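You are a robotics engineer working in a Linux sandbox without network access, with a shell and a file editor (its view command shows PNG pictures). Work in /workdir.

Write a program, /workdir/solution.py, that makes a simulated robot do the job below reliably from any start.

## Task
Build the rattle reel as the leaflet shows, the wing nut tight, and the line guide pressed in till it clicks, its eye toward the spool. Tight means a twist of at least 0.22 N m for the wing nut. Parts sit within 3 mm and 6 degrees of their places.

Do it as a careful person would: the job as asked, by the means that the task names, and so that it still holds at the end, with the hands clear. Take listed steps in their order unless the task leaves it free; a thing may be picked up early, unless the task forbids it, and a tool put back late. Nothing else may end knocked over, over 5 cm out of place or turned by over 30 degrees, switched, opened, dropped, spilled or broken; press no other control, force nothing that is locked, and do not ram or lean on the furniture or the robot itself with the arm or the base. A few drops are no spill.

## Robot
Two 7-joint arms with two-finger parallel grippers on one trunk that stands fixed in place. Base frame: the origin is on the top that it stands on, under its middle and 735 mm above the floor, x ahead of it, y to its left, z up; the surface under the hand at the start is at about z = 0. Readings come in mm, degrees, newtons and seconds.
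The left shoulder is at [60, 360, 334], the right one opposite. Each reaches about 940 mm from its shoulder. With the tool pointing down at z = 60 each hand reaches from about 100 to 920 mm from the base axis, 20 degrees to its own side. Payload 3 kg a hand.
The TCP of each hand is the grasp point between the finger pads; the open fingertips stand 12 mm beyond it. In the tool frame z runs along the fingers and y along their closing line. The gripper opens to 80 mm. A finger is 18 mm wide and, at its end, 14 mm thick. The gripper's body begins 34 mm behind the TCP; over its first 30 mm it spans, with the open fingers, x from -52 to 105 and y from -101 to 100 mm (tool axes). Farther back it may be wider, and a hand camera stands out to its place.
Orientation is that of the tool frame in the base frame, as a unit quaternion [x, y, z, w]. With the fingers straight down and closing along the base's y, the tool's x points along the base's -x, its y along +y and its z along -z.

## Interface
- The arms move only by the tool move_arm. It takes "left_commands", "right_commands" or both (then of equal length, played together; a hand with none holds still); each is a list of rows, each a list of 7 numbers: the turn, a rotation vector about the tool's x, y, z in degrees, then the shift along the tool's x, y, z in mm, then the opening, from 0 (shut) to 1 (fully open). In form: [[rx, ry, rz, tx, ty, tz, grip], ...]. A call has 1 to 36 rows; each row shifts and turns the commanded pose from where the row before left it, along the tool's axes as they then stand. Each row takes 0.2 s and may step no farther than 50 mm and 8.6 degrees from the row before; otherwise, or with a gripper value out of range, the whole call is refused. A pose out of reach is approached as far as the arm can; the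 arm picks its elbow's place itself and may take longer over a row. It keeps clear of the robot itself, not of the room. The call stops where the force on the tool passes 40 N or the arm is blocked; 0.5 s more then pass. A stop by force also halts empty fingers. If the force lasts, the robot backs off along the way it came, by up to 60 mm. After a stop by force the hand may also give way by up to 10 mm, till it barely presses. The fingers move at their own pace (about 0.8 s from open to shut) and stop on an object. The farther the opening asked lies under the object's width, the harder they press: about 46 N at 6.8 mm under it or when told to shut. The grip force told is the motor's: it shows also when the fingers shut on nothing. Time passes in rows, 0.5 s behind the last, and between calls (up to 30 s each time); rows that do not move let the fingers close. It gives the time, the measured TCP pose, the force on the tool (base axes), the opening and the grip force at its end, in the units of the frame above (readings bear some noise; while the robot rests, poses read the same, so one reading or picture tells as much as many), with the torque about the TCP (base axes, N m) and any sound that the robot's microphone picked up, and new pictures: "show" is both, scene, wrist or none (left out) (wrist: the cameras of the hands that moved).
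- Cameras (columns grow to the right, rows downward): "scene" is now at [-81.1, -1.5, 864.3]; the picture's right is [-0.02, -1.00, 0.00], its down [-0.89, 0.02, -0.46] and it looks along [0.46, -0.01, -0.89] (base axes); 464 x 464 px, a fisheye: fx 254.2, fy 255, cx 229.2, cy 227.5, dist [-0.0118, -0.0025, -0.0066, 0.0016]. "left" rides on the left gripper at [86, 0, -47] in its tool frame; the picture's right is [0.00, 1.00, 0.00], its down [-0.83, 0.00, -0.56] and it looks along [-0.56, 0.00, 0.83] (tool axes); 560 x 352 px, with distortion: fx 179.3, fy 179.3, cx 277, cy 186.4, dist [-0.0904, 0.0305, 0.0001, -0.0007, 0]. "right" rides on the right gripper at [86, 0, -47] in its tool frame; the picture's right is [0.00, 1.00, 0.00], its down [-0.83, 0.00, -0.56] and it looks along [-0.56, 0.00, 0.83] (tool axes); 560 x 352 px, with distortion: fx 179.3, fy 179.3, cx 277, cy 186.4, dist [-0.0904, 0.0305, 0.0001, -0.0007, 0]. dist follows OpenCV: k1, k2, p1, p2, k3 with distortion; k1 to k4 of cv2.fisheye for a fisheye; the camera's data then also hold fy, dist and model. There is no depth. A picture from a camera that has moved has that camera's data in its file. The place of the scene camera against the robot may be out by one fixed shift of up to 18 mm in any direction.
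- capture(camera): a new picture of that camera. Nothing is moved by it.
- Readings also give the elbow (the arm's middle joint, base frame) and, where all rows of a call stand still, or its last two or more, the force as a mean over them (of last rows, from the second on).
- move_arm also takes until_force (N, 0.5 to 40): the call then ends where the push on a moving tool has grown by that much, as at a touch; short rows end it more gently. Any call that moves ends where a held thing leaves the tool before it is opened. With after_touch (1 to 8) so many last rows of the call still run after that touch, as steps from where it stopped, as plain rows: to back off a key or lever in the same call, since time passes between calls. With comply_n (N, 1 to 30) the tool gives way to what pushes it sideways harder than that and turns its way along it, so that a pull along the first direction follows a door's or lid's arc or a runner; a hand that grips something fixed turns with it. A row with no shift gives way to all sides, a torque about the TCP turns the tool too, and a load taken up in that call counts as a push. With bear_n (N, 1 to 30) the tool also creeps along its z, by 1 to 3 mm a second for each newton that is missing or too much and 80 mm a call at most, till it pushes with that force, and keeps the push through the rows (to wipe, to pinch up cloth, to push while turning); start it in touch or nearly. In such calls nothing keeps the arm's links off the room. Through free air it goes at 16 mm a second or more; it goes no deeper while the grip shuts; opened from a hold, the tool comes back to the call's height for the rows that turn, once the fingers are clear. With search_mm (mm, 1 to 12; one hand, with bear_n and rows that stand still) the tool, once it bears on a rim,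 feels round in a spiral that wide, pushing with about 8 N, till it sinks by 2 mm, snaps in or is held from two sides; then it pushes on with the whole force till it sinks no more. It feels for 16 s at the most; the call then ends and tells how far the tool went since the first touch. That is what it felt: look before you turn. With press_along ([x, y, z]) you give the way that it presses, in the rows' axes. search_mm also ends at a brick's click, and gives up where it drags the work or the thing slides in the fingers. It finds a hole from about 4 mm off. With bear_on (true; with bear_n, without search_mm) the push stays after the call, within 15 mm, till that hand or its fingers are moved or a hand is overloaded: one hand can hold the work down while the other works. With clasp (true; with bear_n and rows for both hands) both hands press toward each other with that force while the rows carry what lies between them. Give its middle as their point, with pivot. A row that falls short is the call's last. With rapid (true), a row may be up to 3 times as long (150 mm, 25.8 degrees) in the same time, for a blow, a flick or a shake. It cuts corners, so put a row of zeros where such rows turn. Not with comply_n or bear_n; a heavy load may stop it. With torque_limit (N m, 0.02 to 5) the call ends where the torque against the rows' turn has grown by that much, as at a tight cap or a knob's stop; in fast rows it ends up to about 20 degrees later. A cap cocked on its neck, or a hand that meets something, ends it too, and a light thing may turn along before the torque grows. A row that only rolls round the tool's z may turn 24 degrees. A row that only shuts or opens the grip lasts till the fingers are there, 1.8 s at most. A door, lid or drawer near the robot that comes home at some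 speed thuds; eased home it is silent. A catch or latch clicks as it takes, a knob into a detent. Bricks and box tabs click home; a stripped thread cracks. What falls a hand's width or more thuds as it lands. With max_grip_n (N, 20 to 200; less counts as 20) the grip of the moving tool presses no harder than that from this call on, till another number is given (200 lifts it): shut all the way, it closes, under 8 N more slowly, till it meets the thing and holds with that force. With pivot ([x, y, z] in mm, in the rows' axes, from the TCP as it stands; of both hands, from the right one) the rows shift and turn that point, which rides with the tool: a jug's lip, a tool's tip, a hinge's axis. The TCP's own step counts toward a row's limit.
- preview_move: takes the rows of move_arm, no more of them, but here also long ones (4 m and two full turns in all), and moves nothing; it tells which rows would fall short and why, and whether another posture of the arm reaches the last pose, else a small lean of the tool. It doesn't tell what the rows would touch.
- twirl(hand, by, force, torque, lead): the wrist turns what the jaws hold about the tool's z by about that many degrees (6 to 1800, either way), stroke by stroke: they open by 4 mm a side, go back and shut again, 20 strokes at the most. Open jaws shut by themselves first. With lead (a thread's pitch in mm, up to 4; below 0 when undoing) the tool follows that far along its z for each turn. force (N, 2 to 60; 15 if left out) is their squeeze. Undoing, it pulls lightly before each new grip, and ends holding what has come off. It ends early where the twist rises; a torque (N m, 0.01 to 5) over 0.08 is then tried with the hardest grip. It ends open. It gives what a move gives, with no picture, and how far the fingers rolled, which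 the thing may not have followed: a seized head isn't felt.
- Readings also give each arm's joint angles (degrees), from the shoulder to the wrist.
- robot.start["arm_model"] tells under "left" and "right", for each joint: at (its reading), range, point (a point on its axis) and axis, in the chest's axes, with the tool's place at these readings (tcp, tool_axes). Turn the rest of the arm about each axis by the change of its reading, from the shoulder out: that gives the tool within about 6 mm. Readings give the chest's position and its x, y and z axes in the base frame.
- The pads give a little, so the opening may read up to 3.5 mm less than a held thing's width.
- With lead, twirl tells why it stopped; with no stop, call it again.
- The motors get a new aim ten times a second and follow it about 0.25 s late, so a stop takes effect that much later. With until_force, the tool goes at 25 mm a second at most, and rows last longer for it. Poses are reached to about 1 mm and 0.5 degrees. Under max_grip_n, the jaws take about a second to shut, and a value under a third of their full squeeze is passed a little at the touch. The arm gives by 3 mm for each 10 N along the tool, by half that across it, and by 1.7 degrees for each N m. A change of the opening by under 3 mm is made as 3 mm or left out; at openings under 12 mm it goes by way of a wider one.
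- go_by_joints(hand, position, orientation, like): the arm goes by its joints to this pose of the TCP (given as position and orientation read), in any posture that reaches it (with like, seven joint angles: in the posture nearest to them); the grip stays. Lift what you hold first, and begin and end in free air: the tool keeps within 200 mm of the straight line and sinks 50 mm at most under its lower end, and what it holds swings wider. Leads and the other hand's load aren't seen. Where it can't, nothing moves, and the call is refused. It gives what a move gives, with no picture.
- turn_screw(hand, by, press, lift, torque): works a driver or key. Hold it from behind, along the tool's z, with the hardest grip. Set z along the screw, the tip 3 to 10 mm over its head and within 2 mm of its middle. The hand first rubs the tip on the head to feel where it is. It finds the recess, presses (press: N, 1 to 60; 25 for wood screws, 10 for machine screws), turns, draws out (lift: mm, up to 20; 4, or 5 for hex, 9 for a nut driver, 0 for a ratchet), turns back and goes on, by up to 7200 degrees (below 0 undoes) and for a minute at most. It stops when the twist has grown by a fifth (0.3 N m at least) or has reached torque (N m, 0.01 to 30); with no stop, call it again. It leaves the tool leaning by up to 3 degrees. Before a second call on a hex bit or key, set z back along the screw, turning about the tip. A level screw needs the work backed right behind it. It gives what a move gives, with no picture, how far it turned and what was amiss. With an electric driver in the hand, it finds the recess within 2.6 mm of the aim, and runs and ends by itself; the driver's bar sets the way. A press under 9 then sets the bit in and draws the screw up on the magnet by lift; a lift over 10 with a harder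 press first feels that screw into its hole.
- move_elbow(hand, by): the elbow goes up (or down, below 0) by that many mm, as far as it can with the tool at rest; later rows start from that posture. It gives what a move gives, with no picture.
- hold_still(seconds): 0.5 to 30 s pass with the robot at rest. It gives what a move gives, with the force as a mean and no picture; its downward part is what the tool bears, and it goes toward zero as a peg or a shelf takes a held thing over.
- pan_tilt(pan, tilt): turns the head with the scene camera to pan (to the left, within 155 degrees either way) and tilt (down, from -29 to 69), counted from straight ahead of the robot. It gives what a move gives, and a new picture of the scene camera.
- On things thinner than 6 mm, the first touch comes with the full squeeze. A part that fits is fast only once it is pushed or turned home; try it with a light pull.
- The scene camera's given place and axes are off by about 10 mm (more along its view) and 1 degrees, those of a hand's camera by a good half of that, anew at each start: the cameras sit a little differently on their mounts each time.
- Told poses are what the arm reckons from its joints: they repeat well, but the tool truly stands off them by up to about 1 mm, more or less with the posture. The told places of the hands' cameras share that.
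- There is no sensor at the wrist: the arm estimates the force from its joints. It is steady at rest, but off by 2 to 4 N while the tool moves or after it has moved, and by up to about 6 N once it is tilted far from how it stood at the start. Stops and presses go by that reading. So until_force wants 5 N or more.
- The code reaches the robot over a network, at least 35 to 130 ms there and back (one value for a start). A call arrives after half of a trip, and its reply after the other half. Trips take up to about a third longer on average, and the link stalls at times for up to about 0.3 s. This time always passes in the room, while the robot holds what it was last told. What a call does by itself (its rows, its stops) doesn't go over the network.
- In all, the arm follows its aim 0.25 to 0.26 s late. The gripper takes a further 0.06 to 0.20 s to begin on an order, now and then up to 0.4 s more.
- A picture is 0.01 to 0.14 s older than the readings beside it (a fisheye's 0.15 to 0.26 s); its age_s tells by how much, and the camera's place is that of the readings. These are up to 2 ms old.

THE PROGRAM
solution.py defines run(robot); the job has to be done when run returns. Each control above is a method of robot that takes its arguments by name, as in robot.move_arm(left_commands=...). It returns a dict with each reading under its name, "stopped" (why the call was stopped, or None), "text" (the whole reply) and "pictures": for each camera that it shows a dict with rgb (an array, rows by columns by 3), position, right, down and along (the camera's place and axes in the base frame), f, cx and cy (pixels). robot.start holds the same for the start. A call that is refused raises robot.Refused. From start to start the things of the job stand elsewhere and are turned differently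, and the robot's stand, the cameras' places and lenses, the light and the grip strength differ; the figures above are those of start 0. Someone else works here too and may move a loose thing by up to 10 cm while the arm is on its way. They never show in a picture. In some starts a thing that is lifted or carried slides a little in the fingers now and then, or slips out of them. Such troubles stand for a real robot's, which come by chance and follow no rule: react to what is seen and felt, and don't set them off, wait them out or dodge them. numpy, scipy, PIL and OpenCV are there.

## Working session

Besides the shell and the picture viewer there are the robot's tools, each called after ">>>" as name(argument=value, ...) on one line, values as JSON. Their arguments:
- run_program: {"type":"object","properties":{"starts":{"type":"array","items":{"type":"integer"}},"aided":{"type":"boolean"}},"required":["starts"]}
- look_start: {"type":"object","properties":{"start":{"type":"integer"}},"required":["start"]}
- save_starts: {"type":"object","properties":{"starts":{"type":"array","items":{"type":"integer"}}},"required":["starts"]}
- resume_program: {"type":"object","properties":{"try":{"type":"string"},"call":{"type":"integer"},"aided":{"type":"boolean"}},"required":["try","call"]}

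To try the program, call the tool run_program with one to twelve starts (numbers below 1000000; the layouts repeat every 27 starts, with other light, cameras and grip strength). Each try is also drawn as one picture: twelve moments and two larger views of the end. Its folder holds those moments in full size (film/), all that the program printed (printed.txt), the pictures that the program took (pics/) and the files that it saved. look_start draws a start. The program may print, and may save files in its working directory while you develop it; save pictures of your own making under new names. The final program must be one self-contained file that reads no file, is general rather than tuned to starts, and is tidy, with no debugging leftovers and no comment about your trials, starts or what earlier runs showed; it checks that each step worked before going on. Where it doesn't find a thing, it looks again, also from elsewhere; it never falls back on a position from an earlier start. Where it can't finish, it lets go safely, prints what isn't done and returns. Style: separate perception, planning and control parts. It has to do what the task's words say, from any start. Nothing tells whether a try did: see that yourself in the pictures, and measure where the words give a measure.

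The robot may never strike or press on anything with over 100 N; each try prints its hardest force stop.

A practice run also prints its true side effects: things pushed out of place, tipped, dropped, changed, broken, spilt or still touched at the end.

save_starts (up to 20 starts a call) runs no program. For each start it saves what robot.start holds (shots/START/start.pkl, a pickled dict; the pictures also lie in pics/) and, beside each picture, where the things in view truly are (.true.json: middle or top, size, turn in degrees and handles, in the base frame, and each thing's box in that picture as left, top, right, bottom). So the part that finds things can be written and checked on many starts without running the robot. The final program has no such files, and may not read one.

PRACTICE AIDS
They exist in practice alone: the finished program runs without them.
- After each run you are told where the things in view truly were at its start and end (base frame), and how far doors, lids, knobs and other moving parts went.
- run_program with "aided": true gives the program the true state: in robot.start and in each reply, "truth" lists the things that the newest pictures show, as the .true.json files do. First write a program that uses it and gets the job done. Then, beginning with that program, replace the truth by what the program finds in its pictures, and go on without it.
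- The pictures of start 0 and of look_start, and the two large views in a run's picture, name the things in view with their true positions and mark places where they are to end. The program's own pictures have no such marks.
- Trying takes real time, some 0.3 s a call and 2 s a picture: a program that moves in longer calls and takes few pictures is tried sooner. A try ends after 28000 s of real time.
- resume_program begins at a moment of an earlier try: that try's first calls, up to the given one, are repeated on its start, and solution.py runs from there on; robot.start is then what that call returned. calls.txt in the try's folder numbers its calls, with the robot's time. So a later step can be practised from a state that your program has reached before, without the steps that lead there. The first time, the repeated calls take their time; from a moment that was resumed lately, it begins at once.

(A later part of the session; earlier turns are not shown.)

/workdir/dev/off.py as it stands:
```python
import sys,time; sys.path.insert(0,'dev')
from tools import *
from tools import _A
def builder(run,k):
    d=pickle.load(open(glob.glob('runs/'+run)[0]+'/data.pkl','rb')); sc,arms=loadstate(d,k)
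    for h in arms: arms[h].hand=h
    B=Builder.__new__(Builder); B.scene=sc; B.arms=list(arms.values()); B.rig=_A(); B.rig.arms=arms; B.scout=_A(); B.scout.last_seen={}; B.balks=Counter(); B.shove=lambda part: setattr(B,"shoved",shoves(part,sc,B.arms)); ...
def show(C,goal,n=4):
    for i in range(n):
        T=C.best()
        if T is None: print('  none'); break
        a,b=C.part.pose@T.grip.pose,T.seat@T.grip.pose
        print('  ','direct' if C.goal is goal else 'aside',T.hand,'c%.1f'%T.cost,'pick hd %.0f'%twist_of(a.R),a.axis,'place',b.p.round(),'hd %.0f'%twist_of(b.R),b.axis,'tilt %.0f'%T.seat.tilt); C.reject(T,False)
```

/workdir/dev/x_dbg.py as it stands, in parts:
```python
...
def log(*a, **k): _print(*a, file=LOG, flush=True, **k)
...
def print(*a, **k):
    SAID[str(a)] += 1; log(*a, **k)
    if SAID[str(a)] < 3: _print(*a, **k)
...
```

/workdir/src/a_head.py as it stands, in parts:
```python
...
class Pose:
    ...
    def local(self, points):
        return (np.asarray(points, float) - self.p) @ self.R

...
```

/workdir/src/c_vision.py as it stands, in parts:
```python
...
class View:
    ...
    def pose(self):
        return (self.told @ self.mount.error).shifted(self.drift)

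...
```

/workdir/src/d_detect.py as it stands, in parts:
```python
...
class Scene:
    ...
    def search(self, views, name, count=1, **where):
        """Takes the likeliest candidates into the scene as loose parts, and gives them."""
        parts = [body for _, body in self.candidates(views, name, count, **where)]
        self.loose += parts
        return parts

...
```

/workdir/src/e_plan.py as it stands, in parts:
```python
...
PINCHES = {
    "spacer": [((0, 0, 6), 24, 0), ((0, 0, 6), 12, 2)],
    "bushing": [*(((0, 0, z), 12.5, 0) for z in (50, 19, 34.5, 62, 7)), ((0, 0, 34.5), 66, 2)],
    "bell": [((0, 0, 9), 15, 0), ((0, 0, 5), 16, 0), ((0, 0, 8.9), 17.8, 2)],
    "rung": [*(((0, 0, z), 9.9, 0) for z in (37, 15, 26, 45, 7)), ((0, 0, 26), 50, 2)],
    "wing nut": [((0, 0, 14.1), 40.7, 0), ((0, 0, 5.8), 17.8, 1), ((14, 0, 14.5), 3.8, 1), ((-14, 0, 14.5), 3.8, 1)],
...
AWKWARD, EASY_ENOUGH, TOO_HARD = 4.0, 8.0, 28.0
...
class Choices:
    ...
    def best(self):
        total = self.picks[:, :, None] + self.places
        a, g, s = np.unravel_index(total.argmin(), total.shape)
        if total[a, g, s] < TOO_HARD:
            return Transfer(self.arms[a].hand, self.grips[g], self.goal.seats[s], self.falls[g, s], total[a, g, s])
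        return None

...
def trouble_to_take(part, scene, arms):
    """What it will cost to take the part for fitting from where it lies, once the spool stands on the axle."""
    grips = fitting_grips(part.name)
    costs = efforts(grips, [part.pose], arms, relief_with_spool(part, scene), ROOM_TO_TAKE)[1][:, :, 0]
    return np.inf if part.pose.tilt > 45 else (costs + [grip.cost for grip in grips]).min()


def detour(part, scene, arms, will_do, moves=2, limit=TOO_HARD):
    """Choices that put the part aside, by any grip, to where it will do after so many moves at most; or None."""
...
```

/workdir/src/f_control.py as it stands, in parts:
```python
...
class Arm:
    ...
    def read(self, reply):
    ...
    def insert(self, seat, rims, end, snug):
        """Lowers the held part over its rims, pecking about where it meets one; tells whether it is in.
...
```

```bash
cd /workdir; cat > dev/t.py <<'E'
from off import *
import re
full=list(PINCHES['wing nut'])
for run in ['068_start338','068_start340','068_start335','064_start313','064_start320','063_start307','068_start334','057_start241','057_start227','058_start239']:
    L=open(f'runs/{run}/log.txt').read()
    c=re.search(r'(move_away|place_part) wing nut call (\d+)',L)[2]
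    B=builder(run,'c'+c); sc=B.scene
    part=[b for b in sc.loose if b.name=='wing nut']
    if not part: print(run,'none'); continue
    part=part[0]
    tr=trouble_to_take(part,sc,B.arms); limit=max(tr-2,AWKWARD)
    print(run,part.pose.p.round(),'yaw %.0f tilt %.0f trouble %.1f'%(part.pose.yaw,part.pose.tilt,tr))
    for pin in (full,full[:2]):
        PINCHES['wing nut']=pin
        C=detour(part,sc,B.arms,lambda: trouble_to_take(part,sc,B.arms)<limit)
        T=C and C.best()
        print('    ',len(pin),T and '%s c%.1f w%.0f pinch %s local %s'%(T.hand,T.cost,T.grip.width,T.grip.pinch,T.grip.pose.local(T.grip.pinch)),flush=True)
E
python3 -c "import sys,os;sys.path.insert(0,'dev');exec(open('dev/t.py').read())"
```

```text
068_start338 [ 414. -311.   12.] yaw 30 tilt 0 trouble inf
     4 left c4.7 w4 pinch [14.   0.  14.5] local [-4.5  0.   4. ]
     2 None
068_start340 [ 334. -418.   -0.] yaw 151 tilt 0 trouble inf
     4 right c5.2 w4 pinch [14.   0.  14.5] local [-3.  0.  4.]
     2 right c5.7 w41 pinch [ 0.   0.  14.1] local [-0. -0.  4.]
068_start335 [ 470. -162.   12.] yaw 27 tilt 0 trouble inf
     4 None
     2 None
064_start313 [ 335. -418.    0.] yaw 151 tilt 0 trouble inf
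     4 right c5.2 w4 pinch [14.   0.  14.5] local [-3.  0.  4.]
     2 right c5.6 w41 pinch [ 0.   0.  14.1] local [-0.  0.  4.]
064_start320 [ 574. -325.    4.] yaw -69 tilt 22 trouble inf
     4 right c5.0 w4 pinch [14.   0.  14.5] local [-3. -0.  4.]
     2 right c8.9 w20 pinch [0.  0.  5.8] local [-3.   -0.    7.05]
063_start307 [ 137. -203.   -0.] yaw -27 tilt 0 trouble inf
     4 None
     2 None
068_start334 [ 137. -202.    1.] yaw -28 tilt 0 trouble inf
     4 None
     2 None
057_start241 [ 607. -259.   12.] yaw -4 tilt 0 trouble inf
     4 right c7.0 w4 pinch [14.   0.  14.5] local [ 4.5  -0.    6.42]
     2 right c7.8 w42 pinch [ 0.   0.  14.1] local [ 0. -0.  4.]
057_start227 [ 470. -162.   12.] yaw 28 tilt 0 trouble inf
     4 None
     2 None
058_start239 [ 574. -325.    4.] yaw -71 tilt 18 trouble inf
     4 right c5.4 w4 pinch [14.   0.  14.5] local [3. 0. 4.]
     2 right c8.8 w20 pinch [0.  0.  5.8] local [4.5  0.   6.15]
```

```bash
cd /workdir; ls; ls dev; wc -l src/*.py; grep -n "PINCHES" src/*.py; ls runs | tail -5
```

```text
__pycache__
dev
pics
runs
shots
solution.py
src
start0
_last.py
_resume.py
ba.py
base0.py
build.sh
cal.pkl
e1.py
ed.py
heldstat.py
lv.py
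m1.py
m2.py
m3.py
o1.txt
o2.txt
off.py
pv.py
reach.pkl
rec.py
resume.py
scene0.pkl
scene12.pkl
scene2.pkl
scene21.pkl
scene23.pkl
scene24.pkl
scene3.pkl
scene7.pkl
scene8.pkl
scene9.pkl
solution_067.py
src_bak1
src_bak2
src_bak3
src_bak4
src_bak5
src_bak6
src_bak7
src_bak8
src_bak9
stance.pkl
t.py
t1.py
t2.py
t3.py
t_board.py
t_cal.py
t_cover.py
t_drop.py
t_find.py
t_hand.py
t_hand2.py
t_j4.py
t_plan.py
t_shows.py
t_top.py
tools.py
unused.py
up.py
x_data.py
x_dbg.py
x_drop.py
x_e.py
x_f.py
x_hand.py
x_l3.py
x_last.py
x_near.py
x_near2.py
x_probe.py
x_reach.py
   278 src/a_head.py
   175 src/b_kit.py
   257 src/c_vision.py
   422 src/d_detect.py
   588 src/e_plan.py
   343 src/f_control.py
   520 src/g_job.py
  2583 total
src/e_plan.py:234:PINCHES = {
src/e_plan.py:309:    pinches = [(*pinch, 0.7 * rank, ground) for rank, pinch in enumerate(PINCHES.get(part.name, ()))]
068_start340
068_start341
068_start342
068_start343
068_start344
```

```bash
cd /workdir; cat src/e_plan.py
```

```text
# ======================================================================================
# Planning: room, reach and routes
# ======================================================================================

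class Relief:
    """The height of all that stands on the table, on a 1 mm grid, grown sideways by some margins."""

    MARGINS = (1, 3, 6, 12)
    CORNER, CELLS = np.array([-250.0, -950.0]), np.array([1350, 1600])

    def __init__(self, bodies):
        hulls = [body.pose(hull) for body in bodies for hull in body.shape.hulls]
        hulls.sort(key=lambda hull: hull[:, 2].max())
        levels = [np.zeros(self.CELLS[::-1], np.float32) for _ in self.MARGINS]
        for hull in hulls:
            outline = cv2.convexHull(np.rint((hull[:, :2] - self.CORNER) * 8).astype(np.int32))
            top = max(float(hull[:, 2].max()), 0.0)
            for margin, level in zip(self.MARGINS, levels):
                cv2.fillConvexPoly(level, outline, top, cv2.LINE_8, 3)
                if margin > 1:
                    cv2.polylines(level, [outline], True, top, 2 * margin - 1, cv2.LINE_8, 3)
        self.levels = np.array(levels).reshape(len(levels), -1)

    def rise(self, points, margins=slice(None)):
        """How far a cloud of points (or each of many) must rise to be clear, for each margin; below 0: room to spare."""
        col, row = (np.clip(points[..., k] - self.CORNER[k] + 0.5, 0, self.CELLS[k] - 1).astype(int) for k in (0, 1))
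        return (self.levels[margins].take(row * self.CELLS[0] + col, -1) - points[..., 2]).max(-1)


@functools.lru_cache(maxsize=None)
def palm_points():
    """Points on the hand behind the fingers, with some room to spare."""
    shape = Shape().solid_box((-22, -103, -62), (22, 103, -32)).solid_box((-32, -103, -104), (32, 103, -62))
    shape.solid_box((-56, -19, -90), (-22, 19, -43.5))
    shape.solid_box((-35, -12, -8), (35, 12, 8), Pose([55, 0, -80.5], turn(EY, -21)))
    shape.solid_box((-16, -17, -16), (16, 17, 17), Pose([92.4, 0, -67], turn(EY, -34)))
    wrist = Shape().solid_cylinder(52, -180, -104).solid_box((-34, -94, -160), (34, 94, -104))
    points = np.vstack([shape.skin(6.0), wrist.skin(10.0)])
    return points[np.minimum(shape.distance(points + 2 * EZ), wrist.distance(points + 2 * EZ)) > -1.5]


@functools.lru_cache(maxsize=64)
def finger_points(opening, shut):
    """Points on all that the fingers sweep from the opening to where they shut."""
    shape = Shape()
    for side in (-1, 1):
        inner, outer = side * shut / 2, side * opening / 2
        shape.solid_box((-9, inner, -6.5), (9, outer + side * 14.5, FINGERTIP))
        shape.solid_box((-10.5, inner + side * 8, -14), (10.5, outer + side * 21, -6.5))
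        shape.solid_box((-10.5, inner + side * 12, -34), (10.5, outer + side * 26.5, -14))
    return shape.skin(3.0)


class Chain:
    """An arm's joints: in what posture it holds a pose of the tool, and how hard that is."""

    BOWL = np.array([turn(toward(a), tip) @ -EZ for tip, step in ((0, 360), (30, 60), (60, 36), (90, 30))
                     for a in range(0, 360, step)])
    # Spots on the hand, and how far the robot keeps each from the axis of an arm's base; its mast is thinner.
    SPOTS = np.array([(0, 0, -169), (0, 73, -65), (0, -73, -65), (88, 0, -69), (-6, 0, -55), (0, 0, 0)])
    DISTANCES = np.array([151, 138, 138, 127, 157, 115]) - np.array([[0], [0], [70]])

    def __init__(self, start, hand):
        model = start["arm_model"][hand]
        chest = Pose(start["chest position"], np.array(start["chest axes"]).T)
        self.rest, self.limits = np.array(model["at"], float), np.array(model["range"], float).T
        self.points, self.axes = chest(model["point"]), np.array(model["axis"]) @ chest.R.T
        self.tool = chest @ Pose(model["tcp"], np.array(model["tool_axes"]).T)
        self.shoulder = self.points[0]
        self.pillars = self.shoulder * np.array([(1, 1, 0), (1, -1, 0), (0, 0, 0)])
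        self.roll_sense = -np.sign(self.axes[6] @ self.tool.axis)

    def forward(self, joints):
        """Points and axes of the joints, and places and axes of the tool, for rows of joint angles."""
        R, t = np.tile(np.eye(3), (len(joints), 1, 1)), np.zeros((len(joints), 3))
        points, axes = [], []
        for k in range(7):
            points.append(R @ self.points[k] + t)
            axes.append(R @ self.axes[k])
            spin = Rotation.from_rotvec(axes[k] * (joints[:, [k]] - self.rest[k]), degrees=True).as_matrix()
            R, t = spin @ R, points[k] + np.einsum("nij,nj->ni", spin, t - points[k])
        return np.stack(points, 1), np.stack(axes, 1), R @ self.tool.p + t, R @ self.tool.R

    def pose_at(self, joints):
        return Pose(*(tool[0] for tool in self.forward(np.array([joints], float))[2:]))

    def postures(self, poses):
        """Joint angles for the poses with the elbow up, and a strain that is infinite out of reach."""
        p, R = np.array([pose.p for pose in poses]), np.array([pose.R for pose in poses])
        joints = np.tile([0.0, 15.0, 0.0, 120.0, 0.0, 45.0, 0.0], (len(poses), 1))
        bearing = np.array([self.bearing(pose) - self.bearing(self.tool) for pose in poses])
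        twist = np.array([twist_of(pose.R) - twist_of(self.tool.R) for pose in poses])
        joints[:, 0] = self.rest[0] + self.axes[0, 2] * bearing
        joints[:, 6] = self.rest[6] + self.roll_sense * (twist - bearing)
        for _ in range(25):
            points, axes, at, facing = self.forward(joints)
            miss = np.c_[p - at, 300 * Rotation.from_matrix(R @ facing.transpose(0, 2, 1)).as_rotvec()]
            J = np.concatenate([np.cross(axes, at[:, None] - points), 300 * axes], 2) * [[1], [1], [0], *[[1]] * 4]
            pull = np.linalg.solve(J.transpose(0, 2, 1) @ J + 150 * np.eye(6), miss[:, :, None])
            joints += np.clip(np.degrees(J @ pull)[:, :, 0], -20, 20)
            joints[:, 3] = joints[:, 3].clip(30, 185)
        middle = self.limits.mean(0)
        joints[:, 6] = middle[6] + wrap(joints[:, 6] - middle[6])
        room = np.minimum(joints - self.limits[0], self.limits[1] - joints)
        room[:, 3] = np.minimum(room[:, 3] + 1, joints[:, 3] - 38)
        strain = 1.5 * (np.maximum(1 - room / [20, 20, 20, 14, 60, 20, 60], 0) ** 2).sum(1)
        leeway = self.leeways(poses).min(1)
        strain += (np.maximum(14 - leeway, 0) / 12) ** 2 + 0.3 * np.maximum(2 - leeway, 0)
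        return joints, np.where((np.linalg.norm(miss, axis=1) < 3) & (room.min(1) > 2) & (leeway > -4), strain, np.inf)

    def leeways(self, poses):
        """For each pose, how much nearer the hand may come to each of the robot's pillars."""
        spots = np.array([pose(self.SPOTS) for pose in poses]) * [1, 1, 0]
        return (np.linalg.norm(spots[:, None] - self.pillars[:, None], axis=3) - self.DISTANCES).min(2)

    def skirt(self, way):
        """The way, bent round the pillars between its ends."""
        for k, pillar in enumerate(self.pillars):
            lacks = np.maximum(25 - self.leeways(way)[:, k], 0)
            lacks[[0, -1]] = 0
            way = [pose.shifted(lack * toward(heading_of(pose.p - pillar))) for pose, lack in zip(way, lacks)]
        return way

    def bearing(self, pose):
        return heading_of(pose([0, 0, -210]) - self.shoulder)

    def link_points(self, joints, swivels=(0,)):
        """For each posture, points on the underside of the wrist and the forearm, swivelled about the tool's axis."""
        points, axes, _, _ = self.forward(joints)
        wrist, flange, up, across = points[:, 5], points[:, 6], self.roll_sense * axes[:, 4], axes[:, 5]
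        head = flange + axes[:, 6] * ((wrist - flange) * axes[:, 6]).sum(1, keepdims=True)
        balls = [(head, 60), (wrist + 220 * up, 60), (wrist + 290 * up, 60), (points[:, 3], 70)]
        for swivel in swivels:
            spin = Rotation.from_rotvec(swivel * axes[:, 6], degrees=True)
            balls += [(head + spin.apply(wrist - head + along * up - aside * across), 54)
                      for along, aside in ((0, -5), (0, 40), (0, 85), (70, 80), (140, 55))]
        return np.concatenate([centre[:, None] + r * self.BOWL for centre, r in balls], 1)

    def link_cost(self, joints, relief):
        """What it costs that the links are near to things; the arm picks its swivel itself."""
        upright_rise, any_rise = (relief.rise(self.link_points(joints, swivels), -1) for swivels in ((0,), (-50, -25, 25, 50)))
        return np.where(upright_rise > -5, np.inf, 7 * np.clip(any_rise / 15 + 0.7, 0, 1))


def twist_of(R):
    """The heading of a tool, once it is swung back to point straight down."""
    return heading_of(turn_between(R[:, 2], -EZ) @ -R[:, 0])


def raised(pose):
    """The pose, lifted to a height at which the hand is clear of the work."""
    return pose.shifted(max(170 - pose.p[2], 1) * EZ)


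def sweep(chain, start, goal, roll):
    """Poses from start to goal, turning the way round in which the last joint rolls by about roll."""
    wanted = chain.roll_sense * roll + chain.bearing(goal) - chain.bearing(start)
    first = twist_of(start.R)
    twist = wanted + wrap(twist_of(goal.R) - first - wanted)
    swings = [Rotation.from_matrix(turn_between(-EZ, pose.axis)).as_rotvec() for pose in (start, goal)]
    count = 1 + int(max(np.linalg.norm(goal.p - start.p) / 42, abs(twist) / 7.5,
                        np.degrees(np.linalg.norm(swings[1] - swings[0])) / 7.5))
    return [Pose(start.p + t * (goal.p - start.p),
                 Rotation.from_rotvec((1 - t) * swings[0] + t * swings[1]).as_matrix() @ tool_down(first + t * twist))
            for t in np.arange(1, count + 1) / count]


def routes(chain, joints, start, goal, cloud, relief, floor, hubs):
    """Ways from start to goal that go up, across and down, clear of everything; the shortest first.

    None of them folds the elbow to its end: the arm gets round that by postures which it can't leave.
    """
    first_fold = chain.postures([start])[0][0, 3]
    for hub in [None, *hubs]:
        stops = [goal]
        if hub is not None:
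            halfway = sweep(chain, start, goal, chain.postures([goal])[0][0, 6] - joints[6])
            stops.insert(0, Pose([*hub[:2], max(start.p[2], goal.p[2])], tool_down(twist_of(halfway[len(halfway) // 2].R))))
        way, roll = [start], joints[6]
        for stop, posture in zip(stops, chain.postures(stops)[0]):
            way += sweep(chain, way[-1], stop, posture[6] - roll)
            roll = posture[6]
        way = chain.skirt(way)
        links, points = chain.link_points(chain.postures(way)[0], (-50, 0, 50)), np.array([pose(cloud) for pose in way])
        rises = [relief.rise(points, -1) + 10, floor - points[:, :, 2].min(1), relief.rise(links, -1) + 15]
        heights = maximum_filter1d([pose.p[2] for pose in way] + np.max(rises, 0), 3)
        ends = np.linspace(max(start.p[2], heights[0]), max(goal.p[2], heights[-1]), len(way))
        level = np.maximum(ends, np.minimum(np.maximum.accumulate(heights), np.maximum.accumulate(heights[::-1])[::-1]))
        way = [Pose([*pose.p[:2], z], pose.R) for pose, z in zip(way, level)] + [goal]
        if level.max() < 460 and chain.postures(way)[0][:, 3].max() < max(chain.limits[1, 3], first_fold + 1):
            yield way


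def escapes(start, cloud, relief):
    """Clear ways from the start to high above the table that begin with a step to one side; the shortest first."""
    for reach, rise, heading in itertools.product((40, 120, 250), (120, 60, 30, 0), range(0, 360, 45)):
        lifted = start.shifted(rise * EZ)
        if relief.rise(lifted(cloud) + np.linspace(0, reach, 30)[:, None, None] * toward(heading), 2).max() < -3:
            aside = lifted.shifted(reach * toward(heading))
            yield [lifted, aside, aside.shifted(max(300 - aside.p[2], 0) * EZ)]


# ======================================================================================
# Planning: grips
# ======================================================================================

class Hold(NamedTuple):
    """Where a part is pinched to be fitted."""

    width: float            # between the pads
    height: float           # of the pinch on the part's axis
    depth: float            # of the pinch along the fingers, from the TCP
    first: float = 0.0      # a heading of the tool, in the part's frame, that it can be pinched from
    period: int = 15        # of these headings
    shallow: float = 2.0    # by how much the pinch may be nearer to the fingertips
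    lean: float = 0.0       # the best one; below 0 the camera looks down on the part and sees how it is turned


# The hubs of the halves have facets, and turn in the fingers unless they are pinched on two of them.
HOLDS = {
    "spacer": Hold(24, 7, 7),
    "bushing": Hold(12.5, 60, 4),
    "red half": Hold(22, 38.5, 6, 7.5),
    "bell": Hold(14, 10.5, 7),
    "rung": Hold(9.9, 45, 6),
    "cream half": Hold(26, 20, 6.5, 7.5),
    "washer": Hold(26, 1.5, 7.5, shallow=4.3),
    "wing nut": Hold(17.8, 5.8, 8, 0, 180),
    "guide": Hold(12.6, 33, 5, shallow=3.5, lean=-43),
}
# Other pinches, the best first: the spot, the width, and the axis of the part along which the fingers close.
PINCHES = {
    "spacer": [((0, 0, 6), 24, 0), ((0, 0, 6), 12, 2)],
    "bushing": [*(((0, 0, z), 12.5, 0) for z in (50, 19, 34.5, 62, 7)), ((0, 0, 34.5), 66, 2)],
    "bell": [((0, 0, 9), 15, 0), ((0, 0, 5), 16, 0), ((0, 0, 8.9), 17.8, 2)],
    "rung": [*(((0, 0, z), 9.9, 0) for z in (37, 15, 26, 45, 7)), ((0, 0, 26), 50, 2)],
    "wing nut": [((0, 0, 14.1), 40.7, 0), ((0, 0, 5.8), 17.8, 1), ((14, 0, 14.5), 3.8, 1), ((-14, 0, 14.5), 3.8, 1)],
    "guide": [*(((0, 0, z), 12.6, closing) for closing in (1, 0) for z in (31, 20)), ((0, 0, 30.5), 61, 2)],
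}
SKEWS = {"spacer": (18, -18), "bell": (22, -22, 45, -45), "wing nut": (18, -18)}
LEANS = (0, 10, -10, 20, -20, 31, -31, 43, -43, 54, -54, 66, -66)
ROUGH_LEANS = (*LEANS[:9], 15, -15, 25, -25)
ROOM_TO_TAKE, ROOM_TO_LEAVE = 14.0, 8.0
AWKWARD, EASY_ENOUGH, TOO_HARD = 4.0, 8.0, 28.0
SPOOL_ROOM = 122.0
ROUND_ABOUT = np.array([r * toward(a) for r in np.linspace(0, 1, 6) for a in range(0, 360, 20)])


class Grip(NamedTuple):
    """The tool and the middle of the pinch, in the frame of the part that is held."""

    pose: Pose
    pinch: np.ndarray
    width: float
    cost: float = 0.0


class Goal(NamedTuple):
    """The poses in which a part may be put down, each with a cost."""

    seats: list
    costs: list
    fall: float = 0.0       # how far above the seat it may be let go
    fall_cost: float = 0.1  # for each mm of that


class Transfer(NamedTuple):
    """One way to take a part to its goal."""

    hand: str
    grip: Grip
    seat: Pose
    fall: float
    cost: float


def way_off(part):
    """The direction in which a part is lifted from where it rests."""
    return part.pose.axis if part.pose.tilt < 25 else EZ


@functools.lru_cache(maxsize=None)
def fitting_grips(name):
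    """All grips by the part's hold in which only the pads touch it."""
< truncated lines 287-332 >
...@ (pinch - part.middle) > 1
            if abs(across[2]) < 0.4 and depth < deepest and not far_end and part.distance(tool(hand)).min() > 1.0:
                cost = 2 + dearness + abs(lean) / 40 + 2 * slant + (side / 5) ** 2 + max(depth - firm, 0) ** 2 / 1.5
                grips.append(Grip(part.pose.inverse() @ tool, np.array(spot, float), width + slant, cost))
    return grips


def room_cost(relief, tool, fingers, fall, fall_cost):
    """What it costs to have the hand so near to things, and how far it is best raised for that."""
    if tool.axis[2] > -0.38 or abs(tool.R[2, 1]) > 0.45:
        return np.inf, 0.0
    rise = np.maximum(relief.rise(tool(fingers))[:3, None] + 0.9, relief.rise(tool(palm_points()))[1:] + 0.5).clip(0)
    cost = np.where(rise <= fall, np.add.outer([2.5, 0.3, 0.0], [1.0, 0.25, 0.0]) + fall_cost * rise, np.inf)
    return cost.min() + 4 * abs(tool.R[2, 1]), rise.ravel()[cost.argmin()]


def efforts(grips, frames, arms, relief, room, fall=0.0, fall_cost=0.0):
    """For each grip on a part in each frame: the tool's axes, each arm's cost, and the fall."""
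    tools = [frame @ grip.pose for grip in grips for frame in frames]
    axes = np.array([tool.R.ravel() for tool in tools])
    widths = np.repeat([grip.width for grip in grips], len(frames))

    def groups(*columns):
        return np.unique(np.rint(np.c_[columns] + 0.123), axis=0, return_index=True, return_inverse=True)[1:]

    firsts, group = groups(20 * axes, [3 * tool.p for tool in tools], widths)
    near, falls = np.array([room_cost(relief, tools[k], finger_points(widths[k] + room, widths[k]), fall, fall_cost)
                            for k in firsts])[group.ravel()].T
    costs, usable = np.tile(near, (len(arms), 1)), np.flatnonzero(np.isfinite(near))
    if len(usable):
        leeways = arms[0].chain.leeways([tools[k] for k in usable]).min(1).clip(-6, 14)
        firsts, group = groups(20 * axes[usable], [frames[k % len(frames)].p for k in usable], leeways / 1.5)
        poses = [tools[k].shifted(height * EZ) for height in (0, 90) for k in usable[firsts]]
        for cost, arm in zip(costs, arms):
            joints, strain = arm.chain.postures(poses)
            ease = (2 * strain + np.abs(joints[:, 6] - arm.joints[6]) / 500).reshape(2, -1).max(0)
            cost[usable] += (ease + arm.chain.link_cost(joints[:len(firsts)], relief))[group.ravel()]
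    shape = (len(grips), len(frames))
    return axes.reshape(*shape, 9), costs.reshape(-1, *shape), falls.reshape(shape)


class Choices:
    """The ways to take a part to a goal, ranked by the room for the hand and the ease of the arm."""

    def __init__(self, part, goal, scene, arms, grips, most=None, held=False):
        """most limits the grips that are tried at the goal; held says that the part is in the hand already."""
        self.part, self.goal, self.arms = part, goal, arms
        relief = Relief(scene.solids(without=part))
        self.pick_axes, picks, _ = efforts(grips, [part.pose], arms, relief, ROOM_TO_TAKE)
        picks = picks[:, :, 0] + np.add.outer([0.6 * arm.parked for arm in arms], [grip.cost for grip in grips])
        picks = np.zeros_like(picks) if held else picks
        kept = np.argsort(picks.min(0))[:max((picks.min(0) < TOO_HARD).sum(), 1)]
        if most:
            kinds = np.c_[8 * self.pick_axes[kept, 0], [grips[k].width / 10 for k in kept]]
            firsts = np.unique(np.rint(kinds), axis=0, return_index=True)[1]
            kept = kept[np.sort(firsts)][:most]
        self.grips, self.picks, self.pick_axes = [grips[k] for k in kept], picks[:, kept], self.pick_axes[kept, 0]
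        self.place_axes, self.places, self.falls = efforts(self.grips, goal.seats, arms, relief, ROOM_TO_LEAVE,
                                                           goal.fall, goal.fall_cost)
        self.places += goal.costs

    def best(self):
        total = self.picks[:, :, None] + self.places
        a, g, s = np.unravel_index(total.argmin(), total.shape)
        if total[a, g, s] < TOO_HARD:
            return Transfer(self.arms[a].hand, self.grips[g], self.goal.seats[s], self.falls[g, s], total[a, g, s])
        return None

    def reject(self, transfer, placing):
        """Rules out the pick or the placing of this transfer, and makes those like it dearer."""
        frame, axes, costs = ((transfer.seat, self.place_axes, self.places) if placing else
                              (self.part.pose, self.pick_axes, self.picks))
        gaps = np.degrees(np.linalg.norm(axes - (frame.R @ transfer.grip.pose.R).ravel(), axis=-1)) / np.sqrt(2)
        row = [arm.hand for arm in self.arms].index(transfer.hand)
        costs[row] += np.where(gaps < 3, np.inf, 3 * np.exp(-(gaps / 40) ** 2))

    def avoid(self, seat):
        """Makes this seat, and those like it, dearer."""
        for k, other in enumerate(self.goal.seats):
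            gap = np.linalg.norm(other.p - seat.p) / 40 + np.linalg.norm(other.R - seat.R)
            self.places[:, :, k] += np.inf if other is seat else 2 * np.exp(-gap ** 2)


def crowding(spot, relief):
    """What it costs that things stand round the spot."""
    return max(relief.rise(spot + 110 * ROUND_ABOUT)[0] - 35, 0) / 60


def free_spots(part, scene, arms, count):
    """Level places on the board with room round them, within easy reach of both arms."""
    relief = Relief(scene.solids(without=part))
    spots = scene.board.pose(grid(120, 10, (2 * EX, EY)))
    spots[:, 2] = scene.ground(spots)
    foot = np.hypot(*part.shape.corners[:, :2].T).max()
    base, room = (0.5 * foot, foot + 2) if foot > 30 else (foot + 5, part.shape.radius + 12)
    spots = np.array([spot for spot in spots
                      if np.linalg.norm(spot - part.middle) > 40 and spot[2] < BOARD_TOP + 3
                      and np.linalg.norm((spot - scene.axle)[:2]) > SPOOL_ROOM
                      and np.ptp(scene.ground(spot + base * ROUND_ABOUT)) < 1
                      and relief.rise(spot + room * ROUND_ABOUT)[2] < 1]).reshape(-1, 3)
    if not len(spots):
        return []
    costs = np.array([crowding(spot, relief) for spot in spots])
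    for other in scene.loose:
        costs += 0.5 * (other is not part) * (np.linalg.norm(spots - other.middle, axis=1) < 55 + other.shape.radius)
    for arm in arms:
        poses = [Pose(spot + 70 * EZ, tool_down(heading_of(spot - arm.chain.shoulder))) for spot in spots]
        costs += np.minimum(arm.chain.postures(poses)[1], 3)
    chosen = []
    for spot in spots[np.argsort(costs)]:
        if len(chosen) < count and all(np.linalg.norm(spot - other) > 55 for other in chosen):
            chosen.append(spot)
    return chosen


def goal_aside(part, scene, arms, may_lie=True, held=False):
    """Places to put a part down for a new grip: on its foot, or tipped so little that it drops onto it."""
    stances, fall = [(np.eye(3), 0.0)], 3.0
    if part.pose.tilt > 45 and part.name in LYING:
        stances += [(LYING[part.name], 11.0)] * may_lie + [(turn(EX, 180), 0.0)] * (part.name in RODS)
        if part.shape.middle[2] < 12:
            stances, fall = stances + [(turn(EX, tilt), (tilt / 26) ** 3) for tilt in (12, 26, 36)], 36.0
    if held:
        stances, fall = stances + [(part.pose.R, 12.0)], 36.0
    spots = free_spots(part, scene, arms, 8)
    stances = [(turn(EZ, yaw) @ R, cost) for R, cost in stances for yaw in range(0, 360, 30)]
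    return Goal([resting(part.shape, spot, R) for spot in spots for R, _ in stances],
                [0.15 * k + cost for k in range(len(spots)) for _, cost in stances], fall, fall_cost=0.1)


def landed(part, seat):
    """The pose in which a part comes to rest that is let go in this seat."""
    return seat if 45 < seat.tilt < 135 else upright([*seat.p[:2], part.at(seat).lowest], seat.yaw)


def relief_with_spool(part, scene):
    """What stands round the part once the spool is on the axle."""
    spool = Body(Shape().solid_cylinder(DISC_RADIUS, 0, AXLE_TOP), Pose(scene.axle))
    return Relief([spool, *(body for body in scene.solids(without=part) if body.name != "red half")])


def trouble_to_take(part, scene, arms):
    """What it will cost to take the part for fitting from where it lies, once the spool stands on the axle."""
    grips = fitting_grips(part.name)
    costs = efforts(grips, [part.pose], arms, relief_with_spool(part, scene), ROOM_TO_TAKE)[1][:, :, 0]
    return np.inf if part.pose.tilt > 45 else (costs + [grip.cost for grip in grips]).min()


def detour(part, scene, arms, will_do, moves=2, limit=TOO_HARD):
    """Choices that put the part aside, by any grip, to where it will do after so many moves at most; or None."""
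    goal, start = goal_aside(part, scene, arms, may_lie=moves > 1), part.pose
    grips = fitting_grips(part.name) + rough_grips(part, scene)
    choices = Choices(part, goal, scene, arms, grips, most=40) if goal.seats else None
    for _ in range(12):
        transfer = choices and choices.best()
        if not transfer or transfer.cost > limit:
            break
        part.pose = landed(part, transfer.seat)
        onward = will_do() or part.pose.tilt > 45 and detour(part, scene, arms, will_do, moves - 1)
        part.pose = start
        if onward:
            return choices
        choices.avoid(transfer.seat)
    return None


def plan(part, goal, scene, arms, roundabout, balked):
    """Choices that take the part to the goal, or else aside to where it can be taken from; or None.

    balked says that the arms couldn't follow the direct way, which then comes last.
    """
    def direct():
        return Choices(part, goal, scene, arms, fitting_grips(part.name))

    choices, aside = direct(), None
    best = choices.best()
    cost = best.cost if best and not balked else np.inf
    if roundabout and cost >= EASY_ENOUGH:
        aside = detour(part, scene, arms, lambda: direct().best(), limit=min(cost - 2, TOO_HARD))
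    return aside or (choices if best and (roundabout or not balked) else None)


def openness(spot, relief, chain):
    """The share of headings in which an upright hand has room at this spot."""
    tools = [Pose(spot + 15 * EZ, tool_down(heading)) for heading in range(0, 360, 20)]
    hand = np.vstack([palm_points(), finger_points(34, 0)])[::5]
    return np.mean((chain.leeways(tools).min(1) > 0) & (relief.rise(np.array([tool(hand) for tool in tools]), 1) < 0))


def shove_ends(part, scene, chain):
    """Steps over the ground that would take the part into the open without setting it rolling, each with a cost.

    A short step is enough to topple a spacer that stands on its rim.
    """
    around, later = Relief(scene.solids(without=part)), relief_with_spool(part, scene)
    floor, ends = np.array([*part.middle[:2], part.lowest]), []
    rolling = np.cross(part.pose.axis, EZ) * (part.name in ("spacer", *RODS))
    lengths = (50, 90, 140) + (24,) * (part.name == "spacer" and part.pose.tilt > 45)
    for heading, length in itertools.product(range(0, 360, 15), lengths):
        step = length * toward(heading)
        if around.rise(floor + 2 * EZ + np.linspace(8, length + 10, 30)[:, None] * toward(heading), 1) < 0:
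            falls = scene.ground(floor + step + 25 * ROUND_ABOUT).min() < floor[2] - 5
            cost = 12 * (1 - openness(floor + step, later, chain)) + 30 * abs(rolling @ toward(heading))
            ends.append((cost + length / 60 + 3 * falls, step))
    return sorted(ends, key=lambda item: item[0])


def shoves(part, scene, arms):
    """Arms, openings, and poses from and to which a finger pushes the part into the open; the best first."""
    around, alone = Relief(scene.solids(without=part)), Relief([part])
    floor, reach = np.array([*part.middle[:2], part.lowest]), 0.55 * (part.highest - part.lowest)
    backs, found = np.arange(12, 45, 3), []
    pushers = [(0.0, 0.0), *((FULL_OPENING, side * (FULL_OPENING / 2 + 7)) for side in (1, -1))]
    for gain, step in shove_ends(part, scene, arms[0].chain):
        way = unit(step)
        for (opening, aside), twist, lean in itertools.product(pushers, range(0, 360, 30), LEANS[:9]):
            R, fingers = tool_down(heading_of(way) + twist, lean), finger_points(opening, opening)
            tool = Pose(floor + EZ - R @ [0, aside, FINGERTIP] + 9 * abs(R[2, 0]) * EZ, R)
            if around.rise(tool(palm_points()), 1) > reach or arms[0].chain.leeways([tool]).min() < -3:
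                continue
            back = backs[np.argmax(alone.rise(tool(fingers) - backs[:, None, None] * way, 1) < 0)] * way
            path = np.linspace(0, step, 14)[:, None] - back
            lift = max(around.rise(tool(fingers) + path, 0).max() + 0.9,
                       around.rise(tool(palm_points()) + path, 1).max() + 0.5, 0)
            start = tool.shifted(lift * EZ - back)
            if lift < reach and alone.rise(start(fingers), 1) < 0:
                cost = gain + abs(lean) / 30 + 1.5 * (twist % 90 > 0) + 0.5 * (opening > 0) + 3 * lift / reach
                found.append((cost, opening, start, start.shifted(step)))
        if len(found) > 400:
            break
    ranked = []
    for arm in arms if found else ():
        ways = [Pose(p, start.R) for *_, start, end in found for p in np.linspace(start.p, end.p, 4)]
        joints, strain = arm.chain.postures(ways)
        ease = (2 * strain + arm.chain.link_cost(joints, around)).reshape(-1, 4).max(1)
        ranked += [(cost + extra, arm, *push) for (cost, *push), extra in zip(found, ease) if extra < TOO_HARD]
    return [item[1:] for item in sorted(ranked, key=lambda item: item[0])]


def screwing_poses(nut, arms):
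    """Arms and poses of their tools square on the nut, the easiest first."""
    hold = HOLDS["wing nut"]
    poses = [Pose(nut.pose.p + (hold.height + hold.depth) * EZ, tool_down(nut.pose.yaw + side)) for side in (0, 180)]
    ranked = [(strain + abs(joints[6] - arm.chain.limits[:, 6].mean() - 40 * arm.chain.roll_sense) / 50, arm, pose)
              for arm in arms for pose, joints, strain in zip(poses, *arm.chain.postures(poses))]
    return [(arm, pose) for cost, arm, pose in sorted(ranked, key=lambda item: item[0]) if cost < TOO_HARD]


def viewpoints(place, arms, relief, heights=(70, 130), leans=(-35, -15, 10), ahead=0):
    """Arms and poses of their tools for a look at the place, the easiest first."""
    poses = [Pose(place + height * EZ + ahead * toward(heading), tool_down(heading, lean))
             for height in heights for heading in range(0, 360, 30) for lean in leans]
    poses = [pose for pose in poses
             if max(relief.rise(pose(points), -1) for points in (palm_points(), finger_points(40, 40))) < -8]
    ranked = [(2 * strain + 0.5 * arm.parked + pose.p[2] / 200 + abs(joints[6] - arm.joints[6]) / 400, arm, pose)
              for arm in arms if poses for pose, joints, strain in zip(poses, *arm.chain.postures(poses))]
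    return [(arm, pose) for cost, arm, pose in sorted(ranked, key=lambda item: item[0]) if cost < 5]
```

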